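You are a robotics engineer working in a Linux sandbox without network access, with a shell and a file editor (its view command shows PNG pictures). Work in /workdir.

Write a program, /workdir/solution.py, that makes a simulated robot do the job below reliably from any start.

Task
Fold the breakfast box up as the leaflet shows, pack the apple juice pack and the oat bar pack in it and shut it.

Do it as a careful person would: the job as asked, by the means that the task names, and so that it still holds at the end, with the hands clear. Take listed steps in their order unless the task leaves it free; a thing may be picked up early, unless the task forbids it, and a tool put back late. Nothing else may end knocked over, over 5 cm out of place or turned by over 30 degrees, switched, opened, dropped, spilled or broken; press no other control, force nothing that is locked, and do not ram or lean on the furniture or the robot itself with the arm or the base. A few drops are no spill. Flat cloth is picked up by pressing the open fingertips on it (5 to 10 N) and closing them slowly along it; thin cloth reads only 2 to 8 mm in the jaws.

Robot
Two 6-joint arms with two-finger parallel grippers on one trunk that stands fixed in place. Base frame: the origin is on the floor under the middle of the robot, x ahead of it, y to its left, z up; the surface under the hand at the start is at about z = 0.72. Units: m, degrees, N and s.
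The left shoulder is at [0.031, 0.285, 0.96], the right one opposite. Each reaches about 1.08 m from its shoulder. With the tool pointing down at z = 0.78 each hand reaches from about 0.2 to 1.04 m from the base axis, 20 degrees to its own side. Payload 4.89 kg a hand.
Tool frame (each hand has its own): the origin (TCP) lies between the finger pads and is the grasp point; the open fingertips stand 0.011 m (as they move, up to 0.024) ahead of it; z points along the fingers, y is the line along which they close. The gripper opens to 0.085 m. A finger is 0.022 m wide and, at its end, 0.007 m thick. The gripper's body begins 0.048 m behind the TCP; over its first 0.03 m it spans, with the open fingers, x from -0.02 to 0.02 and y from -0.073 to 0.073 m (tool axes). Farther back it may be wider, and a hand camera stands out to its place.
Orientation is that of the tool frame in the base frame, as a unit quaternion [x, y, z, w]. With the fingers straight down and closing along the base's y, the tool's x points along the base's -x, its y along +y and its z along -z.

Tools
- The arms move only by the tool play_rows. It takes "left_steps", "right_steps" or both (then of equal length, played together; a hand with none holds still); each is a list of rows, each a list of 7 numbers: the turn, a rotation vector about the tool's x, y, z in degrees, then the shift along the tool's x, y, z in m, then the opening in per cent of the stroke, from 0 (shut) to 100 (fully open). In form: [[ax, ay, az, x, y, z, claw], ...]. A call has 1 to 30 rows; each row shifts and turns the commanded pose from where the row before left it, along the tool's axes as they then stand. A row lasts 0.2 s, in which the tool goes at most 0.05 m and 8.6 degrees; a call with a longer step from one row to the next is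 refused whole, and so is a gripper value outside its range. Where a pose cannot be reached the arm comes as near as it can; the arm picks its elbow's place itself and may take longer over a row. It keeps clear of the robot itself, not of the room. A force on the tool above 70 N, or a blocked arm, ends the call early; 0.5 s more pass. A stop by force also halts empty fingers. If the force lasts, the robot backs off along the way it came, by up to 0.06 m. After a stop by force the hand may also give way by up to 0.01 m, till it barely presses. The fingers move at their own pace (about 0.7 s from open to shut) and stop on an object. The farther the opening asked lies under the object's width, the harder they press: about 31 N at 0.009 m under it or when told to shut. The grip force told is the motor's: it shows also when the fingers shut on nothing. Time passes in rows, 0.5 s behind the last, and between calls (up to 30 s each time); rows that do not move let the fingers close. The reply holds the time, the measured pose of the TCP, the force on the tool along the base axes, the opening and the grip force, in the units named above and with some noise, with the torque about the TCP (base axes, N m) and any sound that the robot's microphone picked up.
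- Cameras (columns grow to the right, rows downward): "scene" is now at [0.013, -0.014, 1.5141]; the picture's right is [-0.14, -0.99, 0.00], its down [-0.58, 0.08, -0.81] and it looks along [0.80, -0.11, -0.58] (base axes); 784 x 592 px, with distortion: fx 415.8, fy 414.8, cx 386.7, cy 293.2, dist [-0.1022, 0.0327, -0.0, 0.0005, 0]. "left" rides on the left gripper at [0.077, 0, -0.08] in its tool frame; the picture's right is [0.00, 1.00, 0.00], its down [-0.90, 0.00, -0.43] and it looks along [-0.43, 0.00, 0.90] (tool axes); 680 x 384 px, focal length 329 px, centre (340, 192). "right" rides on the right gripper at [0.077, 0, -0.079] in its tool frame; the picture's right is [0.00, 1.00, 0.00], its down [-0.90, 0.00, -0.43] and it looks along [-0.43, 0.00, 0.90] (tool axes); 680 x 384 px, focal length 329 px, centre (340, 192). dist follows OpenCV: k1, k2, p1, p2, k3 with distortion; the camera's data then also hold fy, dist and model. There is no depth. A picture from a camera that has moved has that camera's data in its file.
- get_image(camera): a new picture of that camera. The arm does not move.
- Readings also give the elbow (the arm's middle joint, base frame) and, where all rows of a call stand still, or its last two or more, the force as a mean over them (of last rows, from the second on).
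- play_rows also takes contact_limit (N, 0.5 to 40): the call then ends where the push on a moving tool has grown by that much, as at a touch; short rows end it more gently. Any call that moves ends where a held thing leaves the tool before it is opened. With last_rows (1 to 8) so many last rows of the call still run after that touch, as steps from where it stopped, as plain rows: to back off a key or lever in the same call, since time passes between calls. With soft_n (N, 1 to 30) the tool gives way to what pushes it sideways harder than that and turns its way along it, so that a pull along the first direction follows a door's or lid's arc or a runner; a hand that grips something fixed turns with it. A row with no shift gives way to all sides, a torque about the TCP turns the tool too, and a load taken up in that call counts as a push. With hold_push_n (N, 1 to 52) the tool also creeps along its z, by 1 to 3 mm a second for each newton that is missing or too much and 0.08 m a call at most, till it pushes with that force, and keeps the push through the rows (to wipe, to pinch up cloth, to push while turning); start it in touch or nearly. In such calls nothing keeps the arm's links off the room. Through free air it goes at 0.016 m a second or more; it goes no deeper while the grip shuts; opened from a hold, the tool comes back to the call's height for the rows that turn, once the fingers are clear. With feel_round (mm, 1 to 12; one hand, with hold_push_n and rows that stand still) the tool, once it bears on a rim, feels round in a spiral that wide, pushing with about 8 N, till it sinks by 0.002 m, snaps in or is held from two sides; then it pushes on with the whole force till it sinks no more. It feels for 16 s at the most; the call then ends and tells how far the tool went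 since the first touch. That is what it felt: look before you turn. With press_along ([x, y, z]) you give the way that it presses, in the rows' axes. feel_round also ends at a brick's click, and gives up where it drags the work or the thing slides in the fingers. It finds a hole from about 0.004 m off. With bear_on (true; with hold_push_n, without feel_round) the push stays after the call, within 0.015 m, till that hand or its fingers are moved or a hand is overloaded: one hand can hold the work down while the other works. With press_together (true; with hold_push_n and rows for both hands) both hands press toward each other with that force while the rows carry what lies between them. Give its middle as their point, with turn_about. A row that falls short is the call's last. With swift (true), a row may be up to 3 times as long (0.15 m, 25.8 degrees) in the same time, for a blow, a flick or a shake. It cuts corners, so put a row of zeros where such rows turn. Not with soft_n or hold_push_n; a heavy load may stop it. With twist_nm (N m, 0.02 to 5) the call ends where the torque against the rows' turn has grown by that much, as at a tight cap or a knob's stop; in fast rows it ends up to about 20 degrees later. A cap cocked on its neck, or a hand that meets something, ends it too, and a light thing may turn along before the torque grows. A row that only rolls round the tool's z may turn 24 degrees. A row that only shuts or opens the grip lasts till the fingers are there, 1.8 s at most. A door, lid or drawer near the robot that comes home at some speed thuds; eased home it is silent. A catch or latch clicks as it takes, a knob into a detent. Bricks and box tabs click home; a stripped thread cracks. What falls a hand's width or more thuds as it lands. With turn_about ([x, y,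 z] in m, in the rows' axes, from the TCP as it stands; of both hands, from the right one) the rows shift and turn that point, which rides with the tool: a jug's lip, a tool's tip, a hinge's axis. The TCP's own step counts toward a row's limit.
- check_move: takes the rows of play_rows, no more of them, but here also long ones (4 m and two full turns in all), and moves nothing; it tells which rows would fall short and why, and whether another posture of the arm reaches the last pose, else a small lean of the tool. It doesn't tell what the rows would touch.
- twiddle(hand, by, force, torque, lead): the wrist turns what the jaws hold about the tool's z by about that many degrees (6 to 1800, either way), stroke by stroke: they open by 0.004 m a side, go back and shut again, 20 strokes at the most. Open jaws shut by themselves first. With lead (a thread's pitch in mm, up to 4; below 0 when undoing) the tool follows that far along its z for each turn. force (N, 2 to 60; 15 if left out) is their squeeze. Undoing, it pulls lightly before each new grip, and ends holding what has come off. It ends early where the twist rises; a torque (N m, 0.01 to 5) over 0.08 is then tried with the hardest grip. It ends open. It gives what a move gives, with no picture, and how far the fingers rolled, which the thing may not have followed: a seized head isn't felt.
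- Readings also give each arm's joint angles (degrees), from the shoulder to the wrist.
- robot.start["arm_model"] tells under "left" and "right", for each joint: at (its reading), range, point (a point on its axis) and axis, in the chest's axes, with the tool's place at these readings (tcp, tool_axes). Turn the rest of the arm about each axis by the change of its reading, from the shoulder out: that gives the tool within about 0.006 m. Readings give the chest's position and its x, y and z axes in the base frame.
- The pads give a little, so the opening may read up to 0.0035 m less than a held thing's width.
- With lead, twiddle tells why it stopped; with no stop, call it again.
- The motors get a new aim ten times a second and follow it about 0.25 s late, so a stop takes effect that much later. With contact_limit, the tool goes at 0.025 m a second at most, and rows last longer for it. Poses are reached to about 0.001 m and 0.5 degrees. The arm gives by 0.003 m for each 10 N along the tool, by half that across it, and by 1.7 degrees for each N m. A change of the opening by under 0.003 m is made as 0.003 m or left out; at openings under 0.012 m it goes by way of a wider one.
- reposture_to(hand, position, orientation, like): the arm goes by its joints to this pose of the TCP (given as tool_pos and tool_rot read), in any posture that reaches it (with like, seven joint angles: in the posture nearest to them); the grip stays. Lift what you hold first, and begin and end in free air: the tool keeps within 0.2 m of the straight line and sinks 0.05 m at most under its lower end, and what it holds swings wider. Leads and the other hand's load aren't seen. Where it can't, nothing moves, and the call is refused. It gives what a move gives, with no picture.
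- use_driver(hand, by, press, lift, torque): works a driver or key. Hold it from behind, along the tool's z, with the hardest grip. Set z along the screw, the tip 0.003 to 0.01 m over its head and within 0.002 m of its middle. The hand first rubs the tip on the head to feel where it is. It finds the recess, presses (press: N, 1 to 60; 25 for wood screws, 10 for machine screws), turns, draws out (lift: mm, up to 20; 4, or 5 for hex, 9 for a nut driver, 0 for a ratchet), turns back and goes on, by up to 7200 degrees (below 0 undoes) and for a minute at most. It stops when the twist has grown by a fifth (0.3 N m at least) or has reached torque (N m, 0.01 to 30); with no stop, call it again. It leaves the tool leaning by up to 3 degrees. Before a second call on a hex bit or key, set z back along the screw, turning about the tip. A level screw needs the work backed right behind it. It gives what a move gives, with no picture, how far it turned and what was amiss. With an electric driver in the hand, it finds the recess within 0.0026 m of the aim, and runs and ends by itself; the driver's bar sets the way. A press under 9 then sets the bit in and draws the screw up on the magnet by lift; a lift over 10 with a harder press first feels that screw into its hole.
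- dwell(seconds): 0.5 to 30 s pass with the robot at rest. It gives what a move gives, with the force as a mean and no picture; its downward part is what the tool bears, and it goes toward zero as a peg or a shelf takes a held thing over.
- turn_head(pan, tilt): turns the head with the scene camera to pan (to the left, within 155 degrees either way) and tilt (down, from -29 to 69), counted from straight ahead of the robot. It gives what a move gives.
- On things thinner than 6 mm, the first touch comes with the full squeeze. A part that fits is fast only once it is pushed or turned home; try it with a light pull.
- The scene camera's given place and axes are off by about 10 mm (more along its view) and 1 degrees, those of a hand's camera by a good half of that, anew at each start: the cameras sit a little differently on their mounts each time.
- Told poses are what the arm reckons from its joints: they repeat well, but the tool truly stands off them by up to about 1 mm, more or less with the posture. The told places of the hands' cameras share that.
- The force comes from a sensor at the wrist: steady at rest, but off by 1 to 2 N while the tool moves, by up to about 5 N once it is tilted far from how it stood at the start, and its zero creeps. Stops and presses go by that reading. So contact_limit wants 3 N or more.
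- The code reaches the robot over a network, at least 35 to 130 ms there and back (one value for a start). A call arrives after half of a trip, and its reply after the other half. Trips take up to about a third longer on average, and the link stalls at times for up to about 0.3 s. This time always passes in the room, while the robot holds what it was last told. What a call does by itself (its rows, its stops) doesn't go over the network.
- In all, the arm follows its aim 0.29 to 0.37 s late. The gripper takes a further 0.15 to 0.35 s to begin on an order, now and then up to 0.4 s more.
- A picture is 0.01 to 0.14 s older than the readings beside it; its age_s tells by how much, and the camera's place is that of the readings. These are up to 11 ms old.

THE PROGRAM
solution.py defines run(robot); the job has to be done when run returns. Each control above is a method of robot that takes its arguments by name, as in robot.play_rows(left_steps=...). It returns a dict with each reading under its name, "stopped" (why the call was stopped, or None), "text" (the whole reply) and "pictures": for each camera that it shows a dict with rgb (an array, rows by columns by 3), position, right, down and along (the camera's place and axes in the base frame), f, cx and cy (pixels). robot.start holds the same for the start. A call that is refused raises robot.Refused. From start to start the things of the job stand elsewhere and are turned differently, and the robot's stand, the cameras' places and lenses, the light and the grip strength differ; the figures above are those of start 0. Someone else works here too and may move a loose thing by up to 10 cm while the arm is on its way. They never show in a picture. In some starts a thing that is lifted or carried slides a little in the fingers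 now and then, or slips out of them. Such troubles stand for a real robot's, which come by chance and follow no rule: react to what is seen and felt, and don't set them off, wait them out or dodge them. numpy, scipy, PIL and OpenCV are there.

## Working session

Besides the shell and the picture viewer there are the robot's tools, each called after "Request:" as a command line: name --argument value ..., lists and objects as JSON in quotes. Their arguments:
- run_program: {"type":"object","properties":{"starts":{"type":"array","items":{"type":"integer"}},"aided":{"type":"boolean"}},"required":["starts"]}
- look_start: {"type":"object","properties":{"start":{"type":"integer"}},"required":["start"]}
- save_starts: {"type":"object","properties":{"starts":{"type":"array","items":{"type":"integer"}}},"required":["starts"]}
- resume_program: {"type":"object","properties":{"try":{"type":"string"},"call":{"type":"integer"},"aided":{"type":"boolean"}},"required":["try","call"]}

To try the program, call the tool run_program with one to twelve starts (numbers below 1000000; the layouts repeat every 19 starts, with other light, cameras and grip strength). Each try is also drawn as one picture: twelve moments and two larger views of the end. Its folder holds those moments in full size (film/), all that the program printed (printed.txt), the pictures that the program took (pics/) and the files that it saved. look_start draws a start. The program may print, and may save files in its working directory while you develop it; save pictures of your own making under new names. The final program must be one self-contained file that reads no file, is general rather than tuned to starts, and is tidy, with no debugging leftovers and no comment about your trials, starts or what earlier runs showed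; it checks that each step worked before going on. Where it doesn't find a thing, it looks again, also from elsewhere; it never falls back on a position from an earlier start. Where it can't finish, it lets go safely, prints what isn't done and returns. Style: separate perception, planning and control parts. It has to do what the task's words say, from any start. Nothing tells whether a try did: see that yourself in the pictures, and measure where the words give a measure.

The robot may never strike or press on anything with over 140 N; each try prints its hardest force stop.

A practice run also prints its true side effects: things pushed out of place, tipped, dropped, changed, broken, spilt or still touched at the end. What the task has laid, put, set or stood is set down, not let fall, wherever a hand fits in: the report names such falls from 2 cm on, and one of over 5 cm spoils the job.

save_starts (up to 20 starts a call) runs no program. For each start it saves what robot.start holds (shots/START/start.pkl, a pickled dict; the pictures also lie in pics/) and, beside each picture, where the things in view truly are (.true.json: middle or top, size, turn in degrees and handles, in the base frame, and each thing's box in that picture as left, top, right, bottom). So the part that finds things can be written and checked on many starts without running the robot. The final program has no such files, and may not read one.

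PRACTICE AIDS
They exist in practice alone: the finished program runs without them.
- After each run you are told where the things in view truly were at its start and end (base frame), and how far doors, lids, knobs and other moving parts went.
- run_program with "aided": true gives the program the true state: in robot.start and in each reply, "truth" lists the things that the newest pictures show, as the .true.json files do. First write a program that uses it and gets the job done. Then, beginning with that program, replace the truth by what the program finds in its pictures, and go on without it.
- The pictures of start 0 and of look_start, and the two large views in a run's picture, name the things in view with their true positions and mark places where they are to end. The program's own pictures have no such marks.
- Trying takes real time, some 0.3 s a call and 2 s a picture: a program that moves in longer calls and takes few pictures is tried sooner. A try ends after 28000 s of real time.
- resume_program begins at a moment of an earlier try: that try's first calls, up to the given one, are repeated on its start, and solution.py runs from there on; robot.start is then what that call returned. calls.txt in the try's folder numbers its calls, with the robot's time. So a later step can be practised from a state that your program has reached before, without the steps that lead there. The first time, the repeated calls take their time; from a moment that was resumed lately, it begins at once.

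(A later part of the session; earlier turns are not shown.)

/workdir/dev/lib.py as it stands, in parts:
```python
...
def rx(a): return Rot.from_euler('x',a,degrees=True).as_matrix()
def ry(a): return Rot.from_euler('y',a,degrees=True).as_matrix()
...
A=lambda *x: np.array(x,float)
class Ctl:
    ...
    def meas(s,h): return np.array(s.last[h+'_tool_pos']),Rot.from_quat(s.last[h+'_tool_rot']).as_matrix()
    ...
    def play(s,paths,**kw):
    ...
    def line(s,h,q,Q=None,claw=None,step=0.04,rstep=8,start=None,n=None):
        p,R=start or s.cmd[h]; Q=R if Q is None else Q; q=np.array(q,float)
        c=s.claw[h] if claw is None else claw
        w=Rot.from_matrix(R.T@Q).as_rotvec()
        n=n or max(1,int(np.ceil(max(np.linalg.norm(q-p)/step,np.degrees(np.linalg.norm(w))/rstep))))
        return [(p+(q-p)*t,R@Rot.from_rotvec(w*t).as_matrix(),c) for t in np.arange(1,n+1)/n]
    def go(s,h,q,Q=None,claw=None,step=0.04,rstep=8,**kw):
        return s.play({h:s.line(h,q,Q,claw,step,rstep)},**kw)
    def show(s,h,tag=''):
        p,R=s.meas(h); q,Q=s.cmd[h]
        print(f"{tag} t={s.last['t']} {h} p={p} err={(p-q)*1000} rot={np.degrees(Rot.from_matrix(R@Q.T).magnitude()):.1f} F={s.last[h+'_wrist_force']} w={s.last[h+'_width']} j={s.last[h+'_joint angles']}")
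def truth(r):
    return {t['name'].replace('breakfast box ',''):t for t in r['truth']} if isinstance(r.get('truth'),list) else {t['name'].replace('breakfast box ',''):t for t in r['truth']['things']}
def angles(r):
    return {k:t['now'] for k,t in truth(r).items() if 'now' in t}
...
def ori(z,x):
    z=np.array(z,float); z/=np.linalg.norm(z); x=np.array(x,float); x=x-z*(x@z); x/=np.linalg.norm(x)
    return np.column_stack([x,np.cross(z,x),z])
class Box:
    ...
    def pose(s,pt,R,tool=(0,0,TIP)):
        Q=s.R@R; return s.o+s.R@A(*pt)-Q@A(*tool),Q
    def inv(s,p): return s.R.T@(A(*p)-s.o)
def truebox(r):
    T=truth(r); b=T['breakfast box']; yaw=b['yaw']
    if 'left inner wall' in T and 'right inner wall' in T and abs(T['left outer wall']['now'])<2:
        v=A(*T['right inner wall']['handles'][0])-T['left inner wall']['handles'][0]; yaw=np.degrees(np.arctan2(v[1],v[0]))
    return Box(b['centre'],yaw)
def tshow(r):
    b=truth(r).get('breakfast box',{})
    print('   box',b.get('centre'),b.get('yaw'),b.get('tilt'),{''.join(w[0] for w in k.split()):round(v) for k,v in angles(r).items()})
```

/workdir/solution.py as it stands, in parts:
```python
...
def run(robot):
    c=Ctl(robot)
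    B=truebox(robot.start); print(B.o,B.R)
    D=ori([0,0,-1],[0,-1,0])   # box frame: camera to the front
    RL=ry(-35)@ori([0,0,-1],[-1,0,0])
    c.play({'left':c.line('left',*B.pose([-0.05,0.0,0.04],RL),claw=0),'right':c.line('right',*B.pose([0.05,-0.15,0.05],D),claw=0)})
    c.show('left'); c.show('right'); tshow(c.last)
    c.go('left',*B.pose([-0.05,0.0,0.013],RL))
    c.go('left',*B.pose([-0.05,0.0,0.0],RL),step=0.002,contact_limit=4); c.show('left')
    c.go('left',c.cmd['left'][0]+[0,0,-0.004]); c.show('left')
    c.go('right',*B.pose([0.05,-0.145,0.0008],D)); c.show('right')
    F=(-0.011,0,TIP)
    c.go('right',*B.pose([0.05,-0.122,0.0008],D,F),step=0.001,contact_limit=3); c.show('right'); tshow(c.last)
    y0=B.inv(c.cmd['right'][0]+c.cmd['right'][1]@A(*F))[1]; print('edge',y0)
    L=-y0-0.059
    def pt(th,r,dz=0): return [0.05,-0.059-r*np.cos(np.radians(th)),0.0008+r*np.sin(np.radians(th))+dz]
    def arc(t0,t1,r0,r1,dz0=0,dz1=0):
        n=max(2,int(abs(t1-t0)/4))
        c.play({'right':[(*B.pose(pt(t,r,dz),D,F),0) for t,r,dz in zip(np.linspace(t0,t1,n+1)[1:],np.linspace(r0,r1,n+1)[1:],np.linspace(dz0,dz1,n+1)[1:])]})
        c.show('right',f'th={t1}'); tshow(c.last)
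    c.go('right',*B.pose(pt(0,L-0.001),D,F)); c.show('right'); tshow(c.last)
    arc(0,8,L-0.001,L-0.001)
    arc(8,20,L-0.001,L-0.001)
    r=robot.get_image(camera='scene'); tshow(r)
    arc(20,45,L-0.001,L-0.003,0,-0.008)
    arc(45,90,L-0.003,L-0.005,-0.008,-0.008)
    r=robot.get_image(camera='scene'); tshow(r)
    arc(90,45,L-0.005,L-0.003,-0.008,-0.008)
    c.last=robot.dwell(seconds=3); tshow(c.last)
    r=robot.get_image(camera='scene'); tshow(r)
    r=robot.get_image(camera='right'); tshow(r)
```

```bash
cd /workdir && head -c 3000 runs/005_start17/printed.txt
```

```text
[0.597 0.054 0.72 ] [[-0.0044  1.      0.    ]
 [-1.     -0.0044 -0.    ]
 [-0.      0.      1.    ]]
 t=3.1 left p=[0.5971 0.1177 0.7786] err=[-0.1777  0.1068 -0.8139] rot=0.4 F=[-0.7, -0.1, -0.3] w=0.0 j=[3.1, 34.8, 0.0, 114.0, 150.8, 55.2, -86.8]
 t=3.1 right p=[0.4469 0.0049 0.7938] err=[0.1169 0.2445 0.1   ] rot=0.3 F=[0.5, -0.3, -0.4] w=0.0 j=[34.2, 28.6, 0.0, 110.6, 139.0, 90.1, 34.3]
   box [0.597, 0.054, 0.721] -90.0 0 {'low': 0, 'fw': 0, 'rfe': 0, 'lwt': 0, 'lfe': 0, 'lbe': 0, 'bw': 0, 'liw': 0, 'row': 0, 'llw': 0, 'rwt': 0, 'l': 0}
  STOP stopped in row 5 (left hand): the force on the tool changed by as much as was asked; the commanded pose now lies on the row's line, as far along as the tool got
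 t=5.6 left p=[0.5978 0.1182 0.7486] err=[0. 0. 0.] rot=0.0 F=[-0.9, -0.3, 0.1] w=0.0 j=[3.1, 38.7, 0.0, 113.9, 154.6, 55.1, -86.7]
 t=6.5 left p=[0.5978 0.1182 0.7482] err=[0.  0.  3.6] rot=0.2 F=[-3.1, -0.6, 9.6] w=0.0 j=[3.0, 38.8, 0.0, 113.9, 154.8, 54.9, -86.8]
 t=7.6 right p=[0.4512 0.0045 0.7445] err=[-0.583  -0.1337  0.    ] rot=0.4 F=[0.2, 0.0, 0.1] w=0.0 j=[33.9, 34.6, 0.0, 111.0, 145.3, 90.1, 34.0]
  STOP stopped in row 9 (right hand): the force on the tool changed by as much as was asked; the commanded pose now lies on the row's line, as far along as the tool got
 t=10.1 right p=[0.4584 0.0048 0.7446] err=[0. 0. 0.] rot=0.0 F=[-0.5, 0.2, 0.4] w=0.0 j=[33.6, 34.9, 0.0, 110.2, 144.9, 90.1, 33.7]
   box [0.597, 0.054, 0.721] -90.0 0 {'low': 0, 'fw': 0, 'rfe': 0, 'lwt': 0, 'lbe': 0, 'lfe': 0, 'bw': 0, 'liw': 0, 'row': 0, 'rwt': 0, 'llw': 0, 'l': 0}
edge -0.12743096633955583
 t=11.0 right p=[0.4592 0.0053 0.7448] err=[-0.152   0.6994  0.3   ] rot=0.4 F=[-1.3, -0.2, -0.1] w=0.0 j=[33.6, 35.0, 0.0, 110.0, 144.7, 90.1, 33.6]
   box [0.598, 0.054, 0.721] -90.0 0 {'low': 0, 'fw': 0, 'rfe': 0, 'lwt': 0, 'lfe': 0, 'lbe': 0, 'bw': 0, 'liw': 0, 'row': 0, 'rwt': 0, 'llw': 0, 'l': 0}
th=8 t=12.2 right p=[0.4603 0.0045 0.7541] err=[ 0.2918 -0.0977  0.2154] rot=0.3 F=[0.2, 0.2, -0.9] w=0.0 j=[33.4, 33.9, 0.0, 109.9, 143.6, 90.1, 33.5]
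   box [0.598, 0.054, 0.722] -90.0 0 {'low': 0, 'fw': 0, 'rfe': 0, 'lwt': 0, 'lfe': 0, 'lbe': 0, 'bw': 0, 'liw': 0, 'row': 0, 'rwt': 0, 'llw': 0, 'l': 0}
th=20 t=13.5 right p=[0.4631 0.0048 0.7672] err=[-0.3186  0.2172 -0.3627] rot=0.3 F=[-0.1, -0.1, -0.6] w=0.0 j=[33.3, 32.6, 0.0, 109.3, 141.7, 90.1, 33.4]
   box [0.598, 0.054, 0.721] -90.0 0 {'low': 0, 'fw': 0, 'rfe': 0, 'lwt': 0, 'lfe': 0, 'lbe': 0, 'bw': 0, 'liw': 0, 'row': 0, 'rwt': 0, 'llw': 0, 'l': 0}
   box [0.598, 0.054, 0.721] -90.0 0 {'low': 0, 'fw': 0, 'rfe': 0, 'lwt': 0, 'lfe': 0, 'lbe': 0, 'bw': 0, 'liw': 0, 'row': 0, 'rwt': 0, 'llw': 0, 'l': 0}
th=45 t=15.6 right p=[0.4802 0.0045 0.7825] err=[-0.3161 -0.0082 -0.2667] rot=0.4 F=[-0.4, -0.1, 0.2] w=0.0 j=[32.4, 32.0, 0.0, 106.8, 138.6, 90.1, 32.5]
   box [0.598, 0.054, 0.721] -90.0 0 {'low': 0, 'fw': 0, 'rfe': 0, 'lwt': 0, 'lfe': 0, 'lbe': 0, 'bw': 0, 'liw': 0, 'row': 0, 'rwt': 0, 'llw': 0, 'l': 0}
th=90 t
```

```bash
cd /workdir && python3 - <<'EOF'
s=open('solution.py').read()
i=s.index("    c.go('right',*B.pose(pt(0,L-0.001)")
s=s[:i]+'''    c.go('left',c.cmd['left'][0]+[0,0,-0.004]); c.show('left')
    for d in (1,2,3,4):
        c.go('right',*B.pose(pt(0,L-0.001*d),D,F)); c.show('right'); c.show('left'); tshow(c.last)
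    for k in range(4):
        arc(2*k,2*k+2,L-0.004,L-0.004)
    arc(8,20,L-0.004,L-0.003)
    r=robot.get_image(camera='scene'); tshow(r)
    arc(20,45,L-0.003,L-0.003,0,-0.008)
    arc(45,90,L-0.003,L-0.005,-0.008,-0.008)
    r=robot.get_image(camera='scene'); tshow(r)
    arc(90,45,L-0.005,L-0.003,-0.008,-0.008)
    c.last=robot.dwell(seconds=3); tshow(c.last)
    r=robot.get_image(camera='scene'); tshow(r)
    r=robot.get_image(camera='right'); tshow(r)
'''
open('solution.py','w').write(s)
EOF
```

```text
(no output)
```

Request:
run_program --starts '[17]' --aided true

```text
start 17: the program ran to its end; ended at 33 s after 24 calls; force stops 0; side effects: togo is still touched; picture: runs/006_start17/film.png
truly, at the start (base frame, m): breakfast box middle [0.597, 0.054, 0.721], turned -90.0 degrees; apple juice pack middle [0.688, 0.334, 0.736], turned 81.0 degrees; breakfast box inside top [0.601, 0.054, 0.723], turned -90.0 degrees; oat bar pack middle [0.837, -0.156, 0.729], turned 22.0 degrees; green hopper middle [0.64, 0.515, 0.767], turned -83.0 degrees; breakfast box right inner wall middle [0.596, -0.149, 0.721], turned to 0.0 degrees (shut 90.0, open 0.0); breakfast box right wall top middle [0.596, -0.112, 0.721], turned to 0.0 degrees (shut 90.0, open 0.0); hopper lid middle [0.535, 0.5, 0.733], turned -80.0 degrees; breakfast box left inner wall middle [0.598, 0.257, 0.721], turned to 0.0 degrees (shut 90.0, open 0.0); breakfast box right outer wall middle [0.596, -0.074, 0.721], turned to -0.0 degrees (shut 90.0, open 0.0); chute middle [0.63, 0.62, 0.762], turned -85.0 degrees; breakfast box left wall top middle [0.598, 0.22, 0.721], turned to 0.0 degrees (shut 90.0, open 0.0); breakfast box right back ear middle [0.688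, -0.063, 0.721], turned to 0.0 degrees (shut 90.0, open 0.0); breakfast box right front ear middle [0.504, -0.062, 0.721], turned to -0.0 degrees (shut 90.0, open 0.0); paddle wheel middle [0.531, 0.603, 0.738], turned 8.0 degrees; breakfast box left outer wall middle [0.598, 0.182, 0.721], turned to -0.0 degrees (shut 90.0, open 0.0)
truly, at the end (base frame, m): breakfast box middle [0.6, 0.055, 0.721], turned -89.0 degrees; apple juice pack middle [0.688, 0.334, 0.736], turned 81.0 degrees; breakfast box inside top [0.604, 0.055, 0.723], turned -89.0 degrees; oat bar pack middle [0.837, -0.156, 0.729], turned 22.0 degrees; breakfast box left outer wall middle [0.598, 0.183, 0.722], turned to 0.0 degrees (shut 90.0, open 0.0); breakfast box front wall middle [0.507, 0.053, 0.722], turned to 1.1 degrees (shut 90.0, open 0.0); breakfast box right front ear middle [0.511, -0.063, 0.722], turned to 0.0 degrees (shut 90.0, open 0.0); breakfast box left wall top middle [0.597, 0.221, 0.722], turned to -0.0 degrees (shut 90.0, open 0.0); breakfast box left back ear middle [0.69, 0.173, 0.722], turned to 0.0 degrees (shut 90.0, open 0.0); breakfast box left front ear middle [0.506, 0.169, 0.722], turned to 0.0 degrees (shut 90.0, open 0.0); breakfast box back wall middle [0.694, 0.057, 0.721], turned to -0.0 degrees (shut 90.0, open 0.0); breakfast box left inner wall middle [0.596, 0.258, 0.722], turned to -0.0 degrees (shut 90.0, open 0.0); breakfast box right outer wall middle [0.603, -0.073, 0.721], turned to -0.0 degrees (shut 90.0, open 0.0); breakfast box right wall top middle [0.604, -0.111, 0.721], turned to 0.0 degrees (shut 90.0, open 0.0); breakfast box left lid wing middle [0.784, 0.167, 0.722], turned to 0.0 degrees (shut 90.0, open 0.0); breakfast box lid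 middle [0.786, 0.059, 0.721], turned to -0.0 degrees (shut 90.0, open 0.0)
truly, parts that move: breakfast box right inner wall turns from 90 (shut) to 0 (open) degrees: 0 at the start, 0 to 0 on the way, -0 at the end; breakfast box right wall top turns from 90 (shut) to 0 (open) degrees: 0 at the start, 0 to 0 on the way, 0 at the end; breakfast box left inner wall turns from 90 (shut) to 0 (open) degrees: 0 at the start, 0 to 0 on the way, -0 at the end; breakfast box right outer wall turns from 90 (shut) to 0 (open) degrees: -0 at the start, -0 to -0 on the way, -0 at the end; breakfast box left wall top turns from 90 (shut) to 0 (open) degrees: 0 at the start, 0 to 0 on the way, -0 at the end; breakfast box right back ear turns from 90 (shut) to 0 (open) degrees: 0 at the start, 0 to 0 on the way, 0 at the end; breakfast box right front ear turns from 90 (shut) to 0 (open) degrees: -0 at the start, -0 to -0 on the way, 0 at the end; breakfast box left outer wall turns from 90 (shut) to 0 (open) degrees: -0 at the start, -0 to -0 on the way, 0 at the end
-0.6] w=0.0 j=[33.3, 34.5, 0.0, 109.4, 143.6, 90.1, 33.4]
   box [0.6, 0.055, 0.721] -89.0 0 {'low': 0, 'fw': 1, 'rfe': 0, 'lwt': 0, 'lbe': 0, 'lfe': 0, 'bw': 0, 'liw': 0, 'row': 0, 'rwt': 0, 'llw': 0, 'l': 0}
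th=8 t=19.5 right p=[0.4635 0.0045 0.7535] err=[-0.8205 -0.0789  0.2215] rot=0.4 F=[-0.3, 0.5, -0.3] w=0.0 j=[33.3, 34.2, 0.0, 109.4, 143.4, 90.1, 33.4]
   box [0.6, 0.055, 0.721] -89.0 0 {'low': 0, 'fw': 1, 'rfe': 0, 'lwt': 0, 'lbe': 0, 'lfe': 0, 'bw': 0, 'liw': 0, 'row': 0, 'rwt': 0, 'llw': 0, 'l': 0}
th=20 t=20.9 right p=[0.4663 0.005  0.7665] err=[-0.2709  0.4309  0.0846] rot=0.4 F=[0.2, -0.3, -0.7] w=0.0 j=[33.1, 32.9, 0.0, 108.8, 141.5, 90.1, 33.2]
   box [0.6, 0.055, 0.721] -89.0 0 {'low': 0, 'fw': 1, 'rfe': 0, 'lwt': 0, 'lbe': 0, 'lfe': 0, 'bw': 0, 'liw': 0, 'row': 0, 'rwt': 0, 'llw': 0, 'l': 0}
   box [0.6, 0.055, 0.721] -89.0 0 {'low': 0, 'fw': 1, 'rfe': 0, 'lwt': 0, 'lbe': 0, 'lfe': 0, 'bw': 0, 'liw': 0, 'row': 0, 'rwt': 0, 'llw': 0, 'l': 0}
th=45 t=23.1 right p=[0.4813 0.005  0.7815] err=[-0.174   0.496  -0.3088] rot=0.4 F=[0.4, 0.2, -0.1] w=0.0 j=[32.3, 32.3, 0.0, 106.6, 138.6, 90.1, 32.4]
   box [0.6, 0.055, 0.721] -89.0 0 {'low': 0, 'fw': 1, 'rfe': 0, 'lwt': 0, 'lbe': 0, 'lfe': 0, 'bw': 0, 'liw': 0, 'row': 0, 'rwt': 0, 'llw': 0, 'l': 0}
th=90 t=26.0 right p=[0.5263 0.0042 0.7992] err=[-0.4823 -0.1062  0.6237] rot=0.4 F=[-0.3, 0.5, -0.4] w=0.0 j=[30.1, 33.6, 0.0, 100.4, 133.7, 90.1, 30.2]
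   box [0.6, 0.055, 0.721] -89.0 0 {'low': 0, 'fw': 1, 'rfe': 0, 'lwt': 0, 'lbe': 0, 'lfe': 0, 'bw': 0, 'row': 0, 'liw': 0, 'rwt': 0, 'riw': 0, 'llw': 0}
   box [0.6, 0.055, 0.721] -89.0 0 {'low': 0, 'fw': 1, 'rfe': 0, 'lwt': 0, 'lbe': 0, 'lfe': 0, 'bw': 0, 'row': 0, 'liw': 0, 'rwt': 0, 'riw': 0, 'llw': 0}
th=45 t=29.1 right p=[0.4813 0.005  0.7815] err=[-0.174   0.496  -0.3088] rot=0.4 F=[0.1, 0.3, 0.3] w=0.0 j=[32.4, 32.3, 0.0, 106.6, 138.6, 90.1, 32.4]
   box [0.6, 0.055, 0.721] -89.0 0 {'low': 0, 'fw': 1, 'rfe': 0, 'lwt': 0, 'lbe': 0, 'lfe': 0, 'bw': 0, 'liw': 0, 'row': 0, 'rwt': 0, 'llw': 0, 'l': 0}
   box [0.6, 0.055, 0.721] -89.0 0 {'low': 0, 'fw': 1, 'rfe': 0, 'lwt': 0, 'lbe': 0, 'lfe': 0, 'bw': 0, 'liw': 0, 'row': 0, 'rwt': 0, 'llw': 0, 'l': 0}
   box [0.6, 0.055, 0.721] -89.0 0 {'low': 0, 'fw': 1, 'rfe': 0, 'lwt': 0, 'lbe': 0, 'lfe': 0, 'bw': 0, 'liw': 0, 'row': 0, 'rwt': 0, 'llw': 0, 'l': 0}
   box [0.6, 0.055, 0.721] -89.0 0 {'low': 0, 'fw': 1, 'rfe': 0, 'lwt': 0, 'lbe': 0, 'lfe': 0, 'bw': 0, 'liw': 0, 'row': 0, 'rwt': 0, 'llw': 0, 'l': 0}
```

```bash
cd /workdir && tail -n +12 $(ls -d runs/* | tail -1)/printed.txt | cut -c1-150 | head -30
```

```text
 t=10.5 right p=[0.4598 0.0043 0.7448] err=[0. 0. 0.] rot=0.0 F=[-0.7, 0.4, 0.1] w=0.0 j=[33.5, 35.0, 0.0, 110.0, 144.7, 90.1, 33.6]
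   box [0.598, 0.054, 0.721] -90.0 0 {'low': 0, 'fw': 0, 'rfe': 0, 'lwt': 0, 'lbe': 0, 'lfe': 0, 'bw': 0, 'liw': 0, 'row': 0, 'rwt': 0, 'llw': 0, 'l':
edge -0.1260762612964219
 t=11.4 left p=[0.5983 0.1188 0.7481] err=[0.3 0.8 7.6] rot=0.4 F=[-3.0, -0.6, 10.3] w=0.0 j=[3.0, 38.9, 0.0, 113.8, 154.6, 54.9, -86.8]
 t=12.3 right p=[0.46   0.0043 0.745 ] err=[-0.7067 -0.2947  0.5   ] rot=0.4 F=[-1.2, 0.6, -0.1] w=0.0 j=[33.4, 35.0, 0.0, 109.9, 144.6, 90.1, 33.5]
 t=12.3 left p=[0.5983 0.1188 0.7481] err=[0.3 0.8 7.6] rot=0.4 F=[-2.7, -0.7, 10.6] w=0.0 j=[3.0, 38.9, 0.0, 113.8, 154.6, 54.9, -86.8]
   box [0.598, 0.054, 0.721] -90.0 0 {'low': 0, 'fw': 0, 'rfe': 0, 'lwt': 0, 'lbe': 0, 'lfe': 0, 'bw': 0, 'liw': 0, 'row': 0, 'rwt': 0, 'llw': 0, 'l':
 t=13.2 right p=[0.4603 0.0045 0.7443] err=[-1.4067 -0.0903 -0.2   ] rot=0.4 F=[-2.2, 0.2, -0.2] w=0.0 j=[33.4, 35.1, 0.0, 109.8, 144.5, 90.0, 33.5]
 t=13.2 left p=[0.5985 0.1189 0.7481] err=[0.5 0.9 7.6] rot=0.3 F=[-2.3, -0.5, 10.1] w=0.0 j=[2.9, 38.9, 0.0, 113.8, 154.6, 54.9, -86.8]
   box [0.599, 0.055, 0.721] -90.0 0 {'low': 0, 'fw': 0, 'rfe': 0, 'lwt': 0, 'lbe': 0, 'lfe': 0, 'bw': 0, 'liw': 0, 'row': 0, 'rwt': 0, 'llw': 0, 'l':
 t=14.1 right p=[0.4619 0.0046 0.7445] err=[-0.8067  0.014   0.    ] rot=0.4 F=[-2.9, -0.3, 0.6] w=0.0 j=[33.3, 35.2, 0.0, 109.6, 144.3, 90.0, 33.4]
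 t=14.1 left p=[0.5991 0.119  0.7481] err=[1.1 1.  7.6] rot=0.4 F=[-0.9, 0.0, 9.9] w=0.0 j=[2.9, 38.9, 0.0, 113.8, 154.7, 55.0, -86.8]
   box [0.6, 0.055, 0.721] -89.0 0 {'low': 0, 'fw': 0, 'rfe': 0, 'lwt': 0, 'lbe': 0, 'lfe': 0, 'bw': 0, 'liw': 0, 'row': 0, 'rwt': 0, 'llw': 0, 'l': 0
 t=15.1 right p=[0.4619 0.0046 0.7445] err=[-1.8067  0.0184  0.    ] rot=0.4 F=[-2.7, -0.5, 0.0] w=0.0 j=[33.3, 35.2, 0.0, 109.6, 144.3, 90.0, 33.4]
 t=15.1 left p=[0.5991 0.119  0.7481] err=[1.1 1.  7.6] rot=0.4 F=[-0.7, 0.3, 9.8] w=0.0 j=[2.9, 38.9, 0.0, 113.8, 154.7, 55.0, -86.8]
   box [0.6, 0.055, 0.721] -89.0 0 {'low': 0, 'fw': 0, 'rfe': 0, 'lwt': 0, 'lbe': 0, 'lfe': 0, 'bw': 0, 'liw': 0, 'row': 0, 'rwt': 0, 'llw': 0, 'l': 0
th=2 t=16.2 right p=[0.4627 0.0046 0.747 ] err=[-1.0451  0.0186  0.2987] rot=0.4 F=[-1.0, 0.4, 0.1] w=0.0 j=[33.3, 34.9, 0.0, 109.5, 144.1, 90.1, 33.4
   box [0.6, 0.055, 0.721] -89.0 0 {'low': 0, 'fw': 1, 'rfe': 0, 'lwt': 0, 'lbe': 0, 'lfe': 0, 'bw': 0, 'liw': 0, 'row': 0, 'rwt': 0, 'llw': 0, 'l': 0
th=4 t=17.3 right p=[0.464  0.0048 0.7489] err=[0.1397 0.2191 0.    ] rot=0.4 F=[-0.1, 0.4, 0.0] w=0.0 j=[33.2, 34.8, 0.0, 109.4, 143.9, 90.1, 33.3]
   box [0.6, 0.055, 0.721] -89.0 0 {'low': 0, 'fw': 1, 'rfe': 0, 'lwt': 0, 'lbe': 0, 'lfe': 0, 'bw': 0, 'liw': 0, 'row': 0, 'rwt': 0, 'llw': 0, 'l': 0
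th=6 t=18.4 right p=[0.4637 0.0047 0.751 ] err=[-0.3522  0.1199 -0.0933] rot=0.4 F=[0.0, 0.5, -0.6] w=0.0 j=[33.3, 34.5, 0.0, 109.4, 143.6, 90.1, 33.4
   box [0.6, 0.055, 0.721] -89.0 0 {'low': 0, 'fw': 1, 'rfe': 0, 'lwt': 0, 'lbe': 0, 'lfe': 0, 'bw': 0, 'liw': 0, 'row': 0, 'rwt': 0, 'llw': 0, 'l': 0
th=8 t=19.5 right p=[0.4635 0.0045 0.7535] err=[-0.8205 -0.0789  0.2215] rot=0.4 F=[-0.3, 0.5, -0.3] w=0.0 j=[33.3, 34.2, 0.0, 109.4, 143.4, 90.1, 33.
   box [0.6, 0.055, 0.721] -89.0 0 {'low': 0, 'fw': 1, 'rfe': 0, 'lwt': 0, 'lbe': 0, 'lfe': 0, 'bw': 0, 'liw': 0, 'row': 0, 'rwt': 0, 'llw': 0, 'l': 0
th=20 t=20.9 right p=[0.4663 0.005  0.7665] err=[-0.2709  0.4309  0.0846] rot=0.4 F=[0.2, -0.3, -0.7] w=0.0 j=[33.1, 32.9, 0.0, 108.8, 141.5, 90.1, 33
   box [0.6, 0.055, 0.721] -89.0 0 {'low': 0, 'fw': 1, 'rfe': 0, 'lwt': 0, 'lbe': 0, 'lfe': 0, 'bw': 0, 'liw': 0, 'row': 0, 'rwt': 0, 'llw': 0, 'l': 0
   box [0.6, 0.055, 0.721] -89.0 0 {'low': 0, 'fw': 1, 'rfe': 0, 'lwt': 0, 'lbe': 0, 'lfe': 0, 'bw': 0, 'liw': 0, 'row': 0, 'rwt': 0, 'llw': 0, 'l': 0
th=45 t=23.1 right p=[0.4813 0.005  0.7815] err=[-0.174   0.496  -0.3088] rot=0.4 F=[0.4, 0.2, -0.1] w=0.0 j=[32.3, 32.3, 0.0, 106.6, 138.6, 90.1, 32.
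   box [0.6, 0.055, 0.721] -89.0 0 {'low': 0, 'fw': 1, 'rfe': 0, 'lwt': 0, 'lbe': 0, 'lfe': 0, 'bw': 0, 'liw': 0, 'row': 0, 'rwt': 0, 'llw': 0, 'l': 0
th=90 t=26.0 right p=[0.5263 0.0042 0.7992] err=[-0.4823 -0.1062  0.6237] rot=0.4 F=[-0.3, 0.5, -0.4] w=0.0 j=[30.1, 33.6, 0.0, 100.4, 133.7, 90.1, 30
```

```bash
cd /workdir && cat >> dev/lib.py <<'EOF'
def tshow(r):
    b=truth(r).get('breakfast box',{})
    print('   box',b.get('centre'),b.get('yaw'),b.get('tilt'),' '.join(''.join(w[0] for w in k.split())+f'={v:.0f}' for k,v in sorted(angles(r).items()) if abs(v)>0.5))
def _show(s,h,tag=''):
    p,R=s.meas(h); q,Q=s.cmd[h]
    print(f"{tag} t={s.last['t']} {h[0]} p={p} e={((p-q)*1000).round(1)} r={np.degrees(Rot.from_matrix(R@Q.T).magnitude()):.1f} F={s.last[h+'_wrist_force']} w={s.last[h+'_width']}")
Ctl.show=_show
EOF
cat > solution.py <<'EOF'
import sys,os,time,pickle
sys.path.insert(0,'/workdir/dev')
from lib import *
def run(robot):
    c=Ctl(robot)
    B=truebox(robot.start)
    # inner pad of the front finger; closing along box Y, camera to the right
    D=rx(8)@ori([0,0,-1],[1,0,0]); print(D)
    sg=-np.sign(D[1,1])
    F=(0,sg*0.0425,0.0107)
    RL=ry(-35)@ori([0,0,-1],[-1,0,0])
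    c.play({'left':c.line('left',*B.pose([-0.04,0.0,0.04],RL),claw=0),'right':c.line('right',*B.pose([0.05,-0.14,0.03],D,F),claw=100)})
    c.go('left',*B.pose([-0.04,0.0,0.013],RL))
    c.go('left',*B.pose([-0.04,0.0,0.0],RL),step=0.002,contact_limit=4); c.show('left')
    c.last=robot.play_rows(left_steps=[[0]*7]*8,hold_push_n=20,bear_on=True,press_along=list(c.cmd['left'][1].T@A(0,0,-1))); c.show('left'); print(c.last['text'].split('\n')[-1])
    c.go('right',*B.pose([0.05,-0.134,0.006],D,F)); c.show('right')
    c.go('right',*B.pose([0.05,-0.134,-0.003],D,F),step=0.001,contact_limit=3); c.show('right')
    z0=B.inv(c.cmd['right'][0]+c.cmd['right'][1]@A(*F))[2]; print('z0',z0)
    z0+=0.0002
    c.go('right',*B.pose([0.05,-0.122,z0],D,F),step=0.001,contact_limit=3); c.show('right'); tshow(c.last)
    y0=B.inv(c.cmd['right'][0]+c.cmd['right'][1]@A(*F))[1]; print('edge',y0)
    L=-y0-0.059
    def pt(th,r,dz=0): return [0.05,-0.059-r*np.cos(np.radians(th)),z0+r*np.sin(np.radians(th))+dz]
    def arc(t0,t1,r0,r1,dz0=0,dz1=0):
        n=max(2,int(abs(t1-t0)/4))
        c.play({'right':[(*B.pose(pt(t,r,dz),D,F),100) for t,r,dz in zip(np.linspace(t0,t1,n+1)[1:],np.linspace(r0,r1,n+1)[1:],np.linspace(dz0,dz1,n+1)[1:])]})
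        c.show('right',f'th={t1}'); tshow(c.last)
    for d in (2,4):
        c.go('right',*B.pose(pt(0,L-0.001*d),D,F)); c.show('right'); c.show('left'); tshow(c.last)
    for k in range(4):
        arc(2*k,2*k+2,L-0.004,L-0.004)
    arc(8,20,L-0.004,L-0.003)
    r=robot.get_image(camera='right'); tshow(r)
    if angles(r)['front wall']<5: return
    arc(20,45,L-0.003,L-0.003,0,-0.008)
    arc(45,90,L-0.003,L-0.005,-0.008,-0.008)
    r=robot.get_image(camera='scene'); tshow(r)
    arc(90,45,L-0.005,L-0.003,-0.008,-0.008)
    c.last=robot.dwell(seconds=3); tshow(c.last)
    r=robot.get_image(camera='scene'); tshow(r)
    r=robot.get_image(camera='right'); tshow(r)
EOF
```

```text
(no output)
```

Request:
run_program --starts '[17]' --aided true

```text
start 17: the program ran to its end; ended at 21 s after 15 calls; force stops 0; side effects: togo is still touched; picture: runs/007_start17/film.png
truly, at the start (base frame, m): breakfast box middle [0.597, 0.054, 0.721], turned -90.0 degrees; apple juice pack middle [0.688, 0.334, 0.736], turned 81.0 degrees; breakfast box inside top [0.601, 0.054, 0.723], turned -90.0 degrees; oat bar pack middle [0.837, -0.156, 0.729], turned 22.0 degrees; green hopper middle [0.64, 0.515, 0.767], turned -83.0 degrees; breakfast box right inner wall middle [0.596, -0.149, 0.721], turned to 0.0 degrees (shut 90.0, open 0.0); breakfast box right wall top middle [0.596, -0.112, 0.721], turned to 0.0 degrees (shut 90.0, open 0.0); hopper lid middle [0.535, 0.5, 0.733], turned -80.0 degrees; breakfast box left inner wall middle [0.598, 0.257, 0.721], turned to 0.0 degrees (shut 90.0, open 0.0); breakfast box right outer wall middle [0.596, -0.074, 0.721], turned to -0.0 degrees (shut 90.0, open 0.0); chute middle [0.63, 0.62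, 0.762], turned -85.0 degrees; breakfast box left wall top middle [0.598, 0.22, 0.721], turned to 0.0 degrees (shut 90.0, open 0.0); breakfast box right back ear middle [0.688, -0.063, 0.721], turned to 0.0 degrees (shut 90.0, open 0.0); breakfast box right front ear middle [0.504, -0.062, 0.721], turned to -0.0 degrees (shut 90.0, open 0.0); paddle wheel middle [0.531, 0.603, 0.738], turned 8.0 degrees; breakfast box left outer wall middle [0.598, 0.182, 0.721], turned to -0.0 degrees (shut 90.0, open 0.0)
truly, at the end (base frame, m): breakfast box middle [0.598, 0.054, 0.721], turned -90.0 degrees; apple juice pack middle [0.688, 0.334, 0.736], turned 81.0 degrees; oat bar pack middle [0.837, -0.156, 0.729], turned 22.0 degrees; breakfast box front wall middle [0.504, 0.054, 0.722], turned to 0.6 degrees (shut 90.0, open 0.0); breakfast box right front ear middle [0.505, -0.062, 0.722], turned to 0.0 degrees (shut 90.0, open 0.0); breakfast box left outer wall middle [0.598, 0.182, 0.722], turned to 0.0 degrees (shut 90.0, open 0.0); breakfast box back wall middle [0.691, 0.054, 0.722], turned to 0.0 degrees (shut 90.0, open 0.0); breakfast box left back ear middle [0.69, 0.17, 0.722], turned to 0.0 degrees (shut 90.0, open 0.0); breakfast box left front ear middle [0.506, 0.171, 0.722], turned to 0.0 degrees (shut 90.0, open 0.0); breakfast box left wall top middle [0.598, 0.22, 0.722], turned to -0.0 degrees (shut 90.0, open 0.0); breakfast box right outer wall middle [0.597, -0.074, 0.722], turned to 0.0 degrees (shut 90.0, open 0.0); breakfast box left inner wall middle [0.598, 0.257, 0.722], turned to -0.0 degrees (shut 90.0, open 0.0); breakfast box right inner wall middle [0.597, -0.149, 0.722], turned to 0.0 degrees (shut 90.0, open 0.0); breakfast box right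 back ear middle [0.69, -0.062, 0.722], turned to 0.0 degrees (shut 90.0, open 0.0); breakfast box lid middle [0.783, 0.054, 0.722], turned to -0.0 degrees (shut 90.0, open 0.0); breakfast box left lid wing middle [0.783, 0.162, 0.722], turned to 0.0 degrees (shut 90.0, open 0.0)
truly, parts that move: breakfast box right inner wall turns from 90 (shut) to 0 (open) degrees: 0 at the start, 0 to 0 on the way, 0 at the end; breakfast box right wall top turns from 90 (shut) to 0 (open) degrees: 0 at the start, 0 to 0 on the way, 0 at the end; breakfast box left inner wall turns from 90 (shut) to 0 (open) degrees: 0 at the start, 0 to 0 on the way, -0 at the end; breakfast box right outer wall turns from 90 (shut) to 0 (open) degrees: -0 at the start, -0 to -0 on the way, 0 at the end; breakfast box left wall top turns from 90 (shut) to 0 (open) degrees: 0 at the start, 0 to 0 on the way, -0 at the end; breakfast box right back ear turns from 90 (shut) to 0 (open) degrees: 0 at the start, 0 to 0 on the way, 0 at the end; breakfast box right front ear turns from 90 (shut) to 0 (open) degrees: -0 at the start, -0 to -0 on the way, 0 at the end; breakfast box left outer wall turns from 90 (shut) to 0 (open) degrees: -0 at the start, -0 to -0 on the way, 0 at the end
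[[ 1.      0.      0.    ]
 [ 0.     -0.9903  0.1392]
 [ 0.     -0.1392 -0.9903]]
  STOP stopped in row 5 (left hand): the force on the tool changed by as much as was asked; the commanded pose now lies on the row's line, as far along as the tool got
 t=5.6 l p=[0.5974 0.1078 0.7485] e=[0. 0. 0.] r=0.0 F=[-0.6, -0.5, 1.0] w=0.0
 t=7.9 l p=[0.5974 0.1079 0.748 ] e=[ 0.   0.1 -0.5] r=0.4 F=[-4.9, -0.8, 18.6] w=0.0
head pan, tilt: [5.9, 47.9]
 t=8.9 r p=[0.5031 0.0042 0.7426] e=[-0.3 -0.2  0.1] r=0.2 F=[0.0, -0.2, 0.4] w=0.0853
  STOP stopped in row 10 (right hand): the force on the tool changed by as much as was asked; the commanded pose now lies on the row's line, as far along as the tool got
 t=11.4 r p=[0.5032 0.0046 0.737 ] e=[0. 0. 0.] r=0.0 F=[0.0, -0.2, 0.2] w=0.0853
z0 0.0005849385604447255
  STOP stopped in row 7 (right hand): the force on the tool changed by as much as was asked; the commanded pose now lies on the row's line, as far along as the tool got
 t=13.5 r p=[0.5075 0.0048 0.7372] e=[0. 0. 0.] r=0.0 F=[0.0, 0.2, 0.0] w=0.0853
   box [0.597, 0.054, 0.721] -90.0 0 
edge -0.12992031286263642
 t=14.4 r p=[0.5097 0.0039 0.7368] e=[ 0.2 -0.5 -0.5] r=0.2 F=[-0.3, 0.0, 0.3] w=0.0853
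 t=14.4 l p=[0.5974 0.1079 0.748 ] e=[ 0.   0.1 -0.5] r=0.4 F=[-5.1, -0.9, 21.0] w=0.0
   box [0.597, 0.054, 0.721] -90.0 0 
 t=15.3 r p=[0.5106 0.0039 0.737 ] e=[-0.9 -0.5 -0.3] r=0.3 F=[-2.4, -0.3, 0.0] w=0.0853
 t=15.3 l p=[0.5976 0.1081 0.748 ] e=[ 0.2  0.3 -0.5] r=0.4 F=[-4.7, -0.4, 21.2] w=0.0
   box [0.597, 0.054, 0.721] -90.0 0 
th=2 t=16.5 r p=[0.5107 0.0037 0.739 ] e=[-0.8 -0.7 -0.6] r=0.2 F=[-2.7, -0.4, -0.2] w=0.0853
   box [0.597, 0.054, 0.721] -90.0 0 fw=2
th=4 t=17.6 r p=[0.511  0.0038 0.7411] e=[-0.6 -0.6 -0.9] r=0.2 F=[-2.7, -0.2, -1.0] w=0.0853
   box [0.597, 0.054, 0.721] -90.0 0 fw=3
th=6 t=18.7 r p=[0.5122 0.0037 0.7445] e=[ 0.4 -0.7  0.2] r=0.2 F=[-0.4, -0.3, -0.4] w=0.0853
   box [0.598, 0.054, 0.721] -90.0 0 fw=1
th=8 t=19.9 r p=[0.5122 0.0039 0.7464] e=[ 0.1 -0.5 -0.2] r=0.2 F=[0.0, -0.1, 0.2] w=0.0853
   box [0.598, 0.054, 0.721] -90.0 0 fw=1
th=20 t=21.2 r p=[0.5152 0.0039 0.7602] e=[ 0.6 -0.5 -0.3] r=0.2 F=[0.2, 0.2, -0.8] w=0.0853
   box [0.598, 0.054, 0.721] -90.0 0 fw=1
   box [0.598, 0.054, 0.721] -90.0 0 fw=1
```

```bash
cd /workdir && python3 - <<'EOF'
s=open('solution.py').read()
s=s.replace("z0+=0.0002","z0+=0.0004")
i=s.index("    for d in (2,4):"); j=s.index("    r=robot.get_image(camera='right'); tshow(r)\n    if")
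s=s[:i]+'''    L=0.0685
    for d in (2,4,6):
        c.go('right',*B.pose(pt(0,L-0.001*d),D,F)); c.show('right'); c.show('left'); tshow(c.last)
    arc(0,12,L-0.006,L-0.005)
    arc(12,20,L-0.005,L-0.003,0,-0.005)
'''+s[j:]
s=s.replace("arc(20,45,L-0.003,L-0.003,0,-0.008)","arc(20,45,L-0.003,L-0.003,-0.005,-0.008)")
s=s.replace("arc(90,45,L-0.005,L-0.003,-0.008,-0.008)","arc(90,70,L-0.005,L-0.003,-0.008,-0.008);arc(70,45,L-0.005,L-0.003,-0.008,-0.008);arc(45,25,L-0.005,L-0.003,-0.008,-0.008)")
open('solution.py','w').write(s)
EOF
```

```text
(no output)
```

Request:
run_program --starts '[17]' --aided true

```text
start 17: the program ran to its end; ended at 19 s after 13 calls; force stops 0; side effects: togo is still touched; picture: runs/008_start17/film.png
truly, at the start (base frame, m): breakfast box middle [0.597, 0.054, 0.721], turned -90.0 degrees; apple juice pack middle [0.688, 0.334, 0.736], turned 81.0 degrees; breakfast box inside top [0.601, 0.054, 0.723], turned -90.0 degrees; oat bar pack middle [0.837, -0.156, 0.729], turned 22.0 degrees; green hopper middle [0.64, 0.515, 0.767], turned -83.0 degrees; breakfast box right inner wall middle [0.596, -0.149, 0.721], turned to 0.0 degrees (shut 90.0, open 0.0); breakfast box right wall top middle [0.596, -0.112, 0.721], turned to 0.0 degrees (shut 90.0, open 0.0); hopper lid middle [0.535, 0.5, 0.733], turned -80.0 degrees; breakfast box left inner wall middle [0.598, 0.257, 0.721], turned to 0.0 degrees (shut 90.0, open 0.0); breakfast box right outer wall middle [0.596, -0.074, 0.721], turned to -0.0 degrees (shut 90.0, open 0.0); chute middle [0.63, 0.62, 0.762], turned -85.0 degrees; breakfast box left wall top middle [0.598, 0.22, 0.721], turned to 0.0 degrees (shut 90.0, open 0.0); breakfast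 box right back ear middle [0.688, -0.063, 0.721], turned to 0.0 degrees (shut 90.0, open 0.0); breakfast box right front ear middle [0.504, -0.062, 0.721], turned to -0.0 degrees (shut 90.0, open 0.0); paddle wheel middle [0.531, 0.603, 0.738], turned 8.0 degrees; breakfast box left outer wall middle [0.598, 0.182, 0.721], turned to -0.0 degrees (shut 90.0, open 0.0)
truly, at the end (base frame, m): breakfast box middle [0.597, 0.054, 0.721], turned -90.0 degrees; apple juice pack middle [0.688, 0.334, 0.736], turned 81.0 degrees; oat bar pack middle [0.837, -0.156, 0.729], turned 22.0 degrees; breakfast box front wall middle [0.504, 0.055, 0.721], turned to 0.0 degrees (shut 90.0, open 0.0); breakfast box right front ear middle [0.504, -0.062, 0.722], turned to 0.0 degrees (shut 90.0, open 0.0); breakfast box left outer wall middle [0.598, 0.182, 0.721], turned to 0.0 degrees (shut 90.0, open 0.0); breakfast box back wall middle [0.691, 0.053, 0.721], turned to 0.0 degrees (shut 90.0, open 0.0); breakfast box left back ear middle [0.69, 0.17, 0.722], turned to 0.0 degrees (shut 90.0, open 0.0); breakfast box left front ear middle [0.506, 0.171, 0.722], turned to 0.0 degrees (shut 90.0, open 0.0); breakfast box left wall top middle [0.598, 0.22, 0.721], turned to -0.0 degrees (shut 90.0, open 0.0); breakfast box right outer wall middle [0.596, -0.074, 0.721], turned to -0.0 degrees (shut 90.0, open 0.0); breakfast box left inner wall middle [0.598, 0.257, 0.721], turned to -0.0 degrees (shut 90.0, open 0.0); breakfast box right inner wall middle [0.596, -0.149, 0.721], turned to 0.0 degrees (shut 90.0, open 0.0); breakfast box right back ear middle [0.688, -0.063, 0.722], turned to 0.0 degrees (shut 90.0, open 0.0); breakfast box lid middle [0.783, 0.053, 0.721], turned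 to -0.0 degrees (shut 90.0, open 0.0); breakfast box left lid wing middle [0.783, 0.161, 0.722], turned to 0.0 degrees (shut 90.0, open 0.0)
truly, parts that move: breakfast box right inner wall turns from 90 (shut) to 0 (open) degrees: 0 at the start, 0 to 0 on the way, 0 at the end; breakfast box right wall top turns from 90 (shut) to 0 (open) degrees: 0 at the start, 0 to 0 on the way, -0 at the end; breakfast box left inner wall turns from 90 (shut) to 0 (open) degrees: 0 at the start, 0 to 0 on the way, -0 at the end; breakfast box right outer wall turns from 90 (shut) to 0 (open) degrees: -0 at the start, -0 to -0 on the way, -0 at the end; breakfast box left wall top turns from 90 (shut) to 0 (open) degrees: 0 at the start, 0 to 0 on the way, -0 at the end; breakfast box right back ear turns from 90 (shut) to 0 (open) degrees: 0 at the start, 0 to 0 on the way, 0 at the end; breakfast box right front ear turns from 90 (shut) to 0 (open) degrees: -0 at the start, -0 to -0 on the way, 0 at the end; breakfast box left outer wall turns from 90 (shut) to 0 (open) degrees: -0 at the start, -0 to -0 on the way, 0 at the end
[[ 1.      0.      0.    ]
 [ 0.     -0.9903  0.1392]
 [ 0.     -0.1392 -0.9903]]
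  STOP stopped in row 5 (left hand): the force on the tool changed by as much as was asked; the commanded pose now lies on the row's line, as far along as the tool got
 t=5.6 l p=[0.5972 0.1078 0.7485] e=[0. 0. 0.] r=0.0 F=[-0.7, -0.2, 0.2] w=0.0
 t=7.9 l p=[0.5972 0.1079 0.748 ] e=[ 0.   0.1 -0.5] r=0.4 F=[-5.2, -0.6, 18.4] w=0.0
head pan, tilt: [5.9, 47.9]
 t=8.9 r p=[0.5027 0.0041 0.7424] e=[-0.7 -0.3 -0.1] r=0.2 F=[0.0, -0.5, 0.3] w=0.0853
  STOP stopped in row 9 (right hand): the force on the tool changed by as much as was asked; the commanded pose now lies on the row's line, as far along as the tool got
 t=11.3 r p=[0.5026 0.0046 0.7374] e=[0. 0. 0.] r=0.0 F=[0.4, -0.2, 0.3] w=0.0853
z0 0.0008093455848497966
  STOP stopped in row 10 (right hand): the force on the tool changed by as much as was asked; the commanded pose now lies on the row's line, as far along as the tool got
 t=14.0 r p=[0.5107 0.0042 0.7386] e=[0. 0. 0.] r=0.0 F=[-1.1, 0.2, 3.4] w=0.0855
   box [0.597, 0.054, 0.721] -90.0 0 
edge -0.12667125071922086
 t=14.9 r p=[0.511  0.0043 0.7385] e=[-0.9 -0.1  0.8] r=0.2 F=[-2.2, 0.2, 4.7] w=0.0855
 t=14.9 l p=[0.5973 0.1078 0.7481] e=[ 0.1  0.  -0.4] r=0.4 F=[-5.5, -0.5, 20.7] w=0.0
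   box [0.597, 0.054, 0.721] -90.0 0 
 t=15.8 r p=[0.5129 0.0048 0.739 ] e=[-1.   0.4  1.3] r=0.5 F=[-3.6, 0.2, 6.0] w=0.0855
 t=15.8 l p=[0.5973 0.1078 0.7481] e=[ 0.1  0.  -0.4] r=0.4 F=[-5.4, -0.4, 20.8] w=0.0
   box [0.597, 0.054, 0.721] -90.0 0 
 t=16.8 r p=[0.5139 0.005  0.739 ] e=[-2.   0.6  1.3] r=0.5 F=[-5.1, -0.5, 8.0] w=0.0855
 t=16.8 l p=[0.5973 0.1078 0.7481] e=[ 0.1  0.  -0.4] r=0.4 F=[-5.2, -0.5, 20.3] w=0.0
   box [0.597, 0.054, 0.721] -90.0 0 
th=12 t=18.1 r p=[0.5162 0.0043 0.7494] e=[-0.1 -0.1 -1.5] r=0.2 F=[-0.3, -0.1, -0.1] w=0.0853
   box [0.597, 0.054, 0.721] -90.0 0 
th=20 t=19.2 r p=[0.5166 0.0042 0.7537] e=[-0.2 -0.1 -1.4] r=0.2 F=[0.1, 0.0, 0.1] w=0.0853
   box [0.597, 0.054, 0.721] -90.0 0 
   box [0.597, 0.054, 0.721] -90.0 0
```

```bash
cd /workdir && cat > solution.py <<'EOF'
import sys,os,time,pickle
sys.path.insert(0,'/workdir/dev')
from lib import *
def run(robot):
    c=Ctl(robot)
    B=truebox(robot.start)
    D=rx(3.5)@ori([0,0,-1],[1,0,0])
    sg=-np.sign(D[1,1])
    F=(0,sg*0.0425,0.0107)
    RL=ry(-35)@ori([0,0,-1],[-1,0,0])
    c.play({'left':c.line('left',*B.pose([-0.04,0.0,0.04],RL),claw=0),'right':c.line('right',*B.pose([0.05,-0.14,0.03],D,F),claw=100)})
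    c.go('left',*B.pose([-0.04,0.0,0.013],RL))
    c.go('left',*B.pose([-0.04,0.0,0.0],RL),step=0.002,contact_limit=4); c.show('left')
    c.last=robot.play_rows(left_steps=[[0]*7]*8,hold_push_n=20,bear_on=True,press_along=list(c.cmd['left'][1].T@A(0,0,-1))); c.show('left')
    c.go('right',*B.pose([0.05,-0.134,0.006],D,F)); c.show('right')
    c.go('right',*B.pose([0.05,-0.134,-0.003],D,F),step=0.001,contact_limit=3); c.show('right')
    z0=B.inv(c.cmd['right'][0]+c.cmd['right'][1]@A(*F))[2]; print('z0',z0)
    z0-=0.0005
    L=0.0685
    def pt(th,r,dz=0): return [0.05,-0.059-r*np.cos(np.radians(th)),z0+r*np.sin(np.radians(th))+dz]
    def P(th,r,dz=0): return (*B.pose(pt(th,r,dz),D,F),100)
    c.play({'right':[P(0,L+d) for d in (0.004,0.002,0,-0.001,-0.002,-0.0025)]}); c.show('right'); tshow(c.last)
    c.play({'right':[P(t,L-0.0025) for t in (4,10,18,26,34)]}); c.show('right'); tshow(c.last)
    c.play({'right':[P(34,L+0.015)]}); c.show('right'); tshow(c.last)
    c.last=robot.dwell(seconds=3); tshow(c.last)
    r=robot.get_image(camera='right'); tshow(r)
EOF
```

```text
(no output)
```

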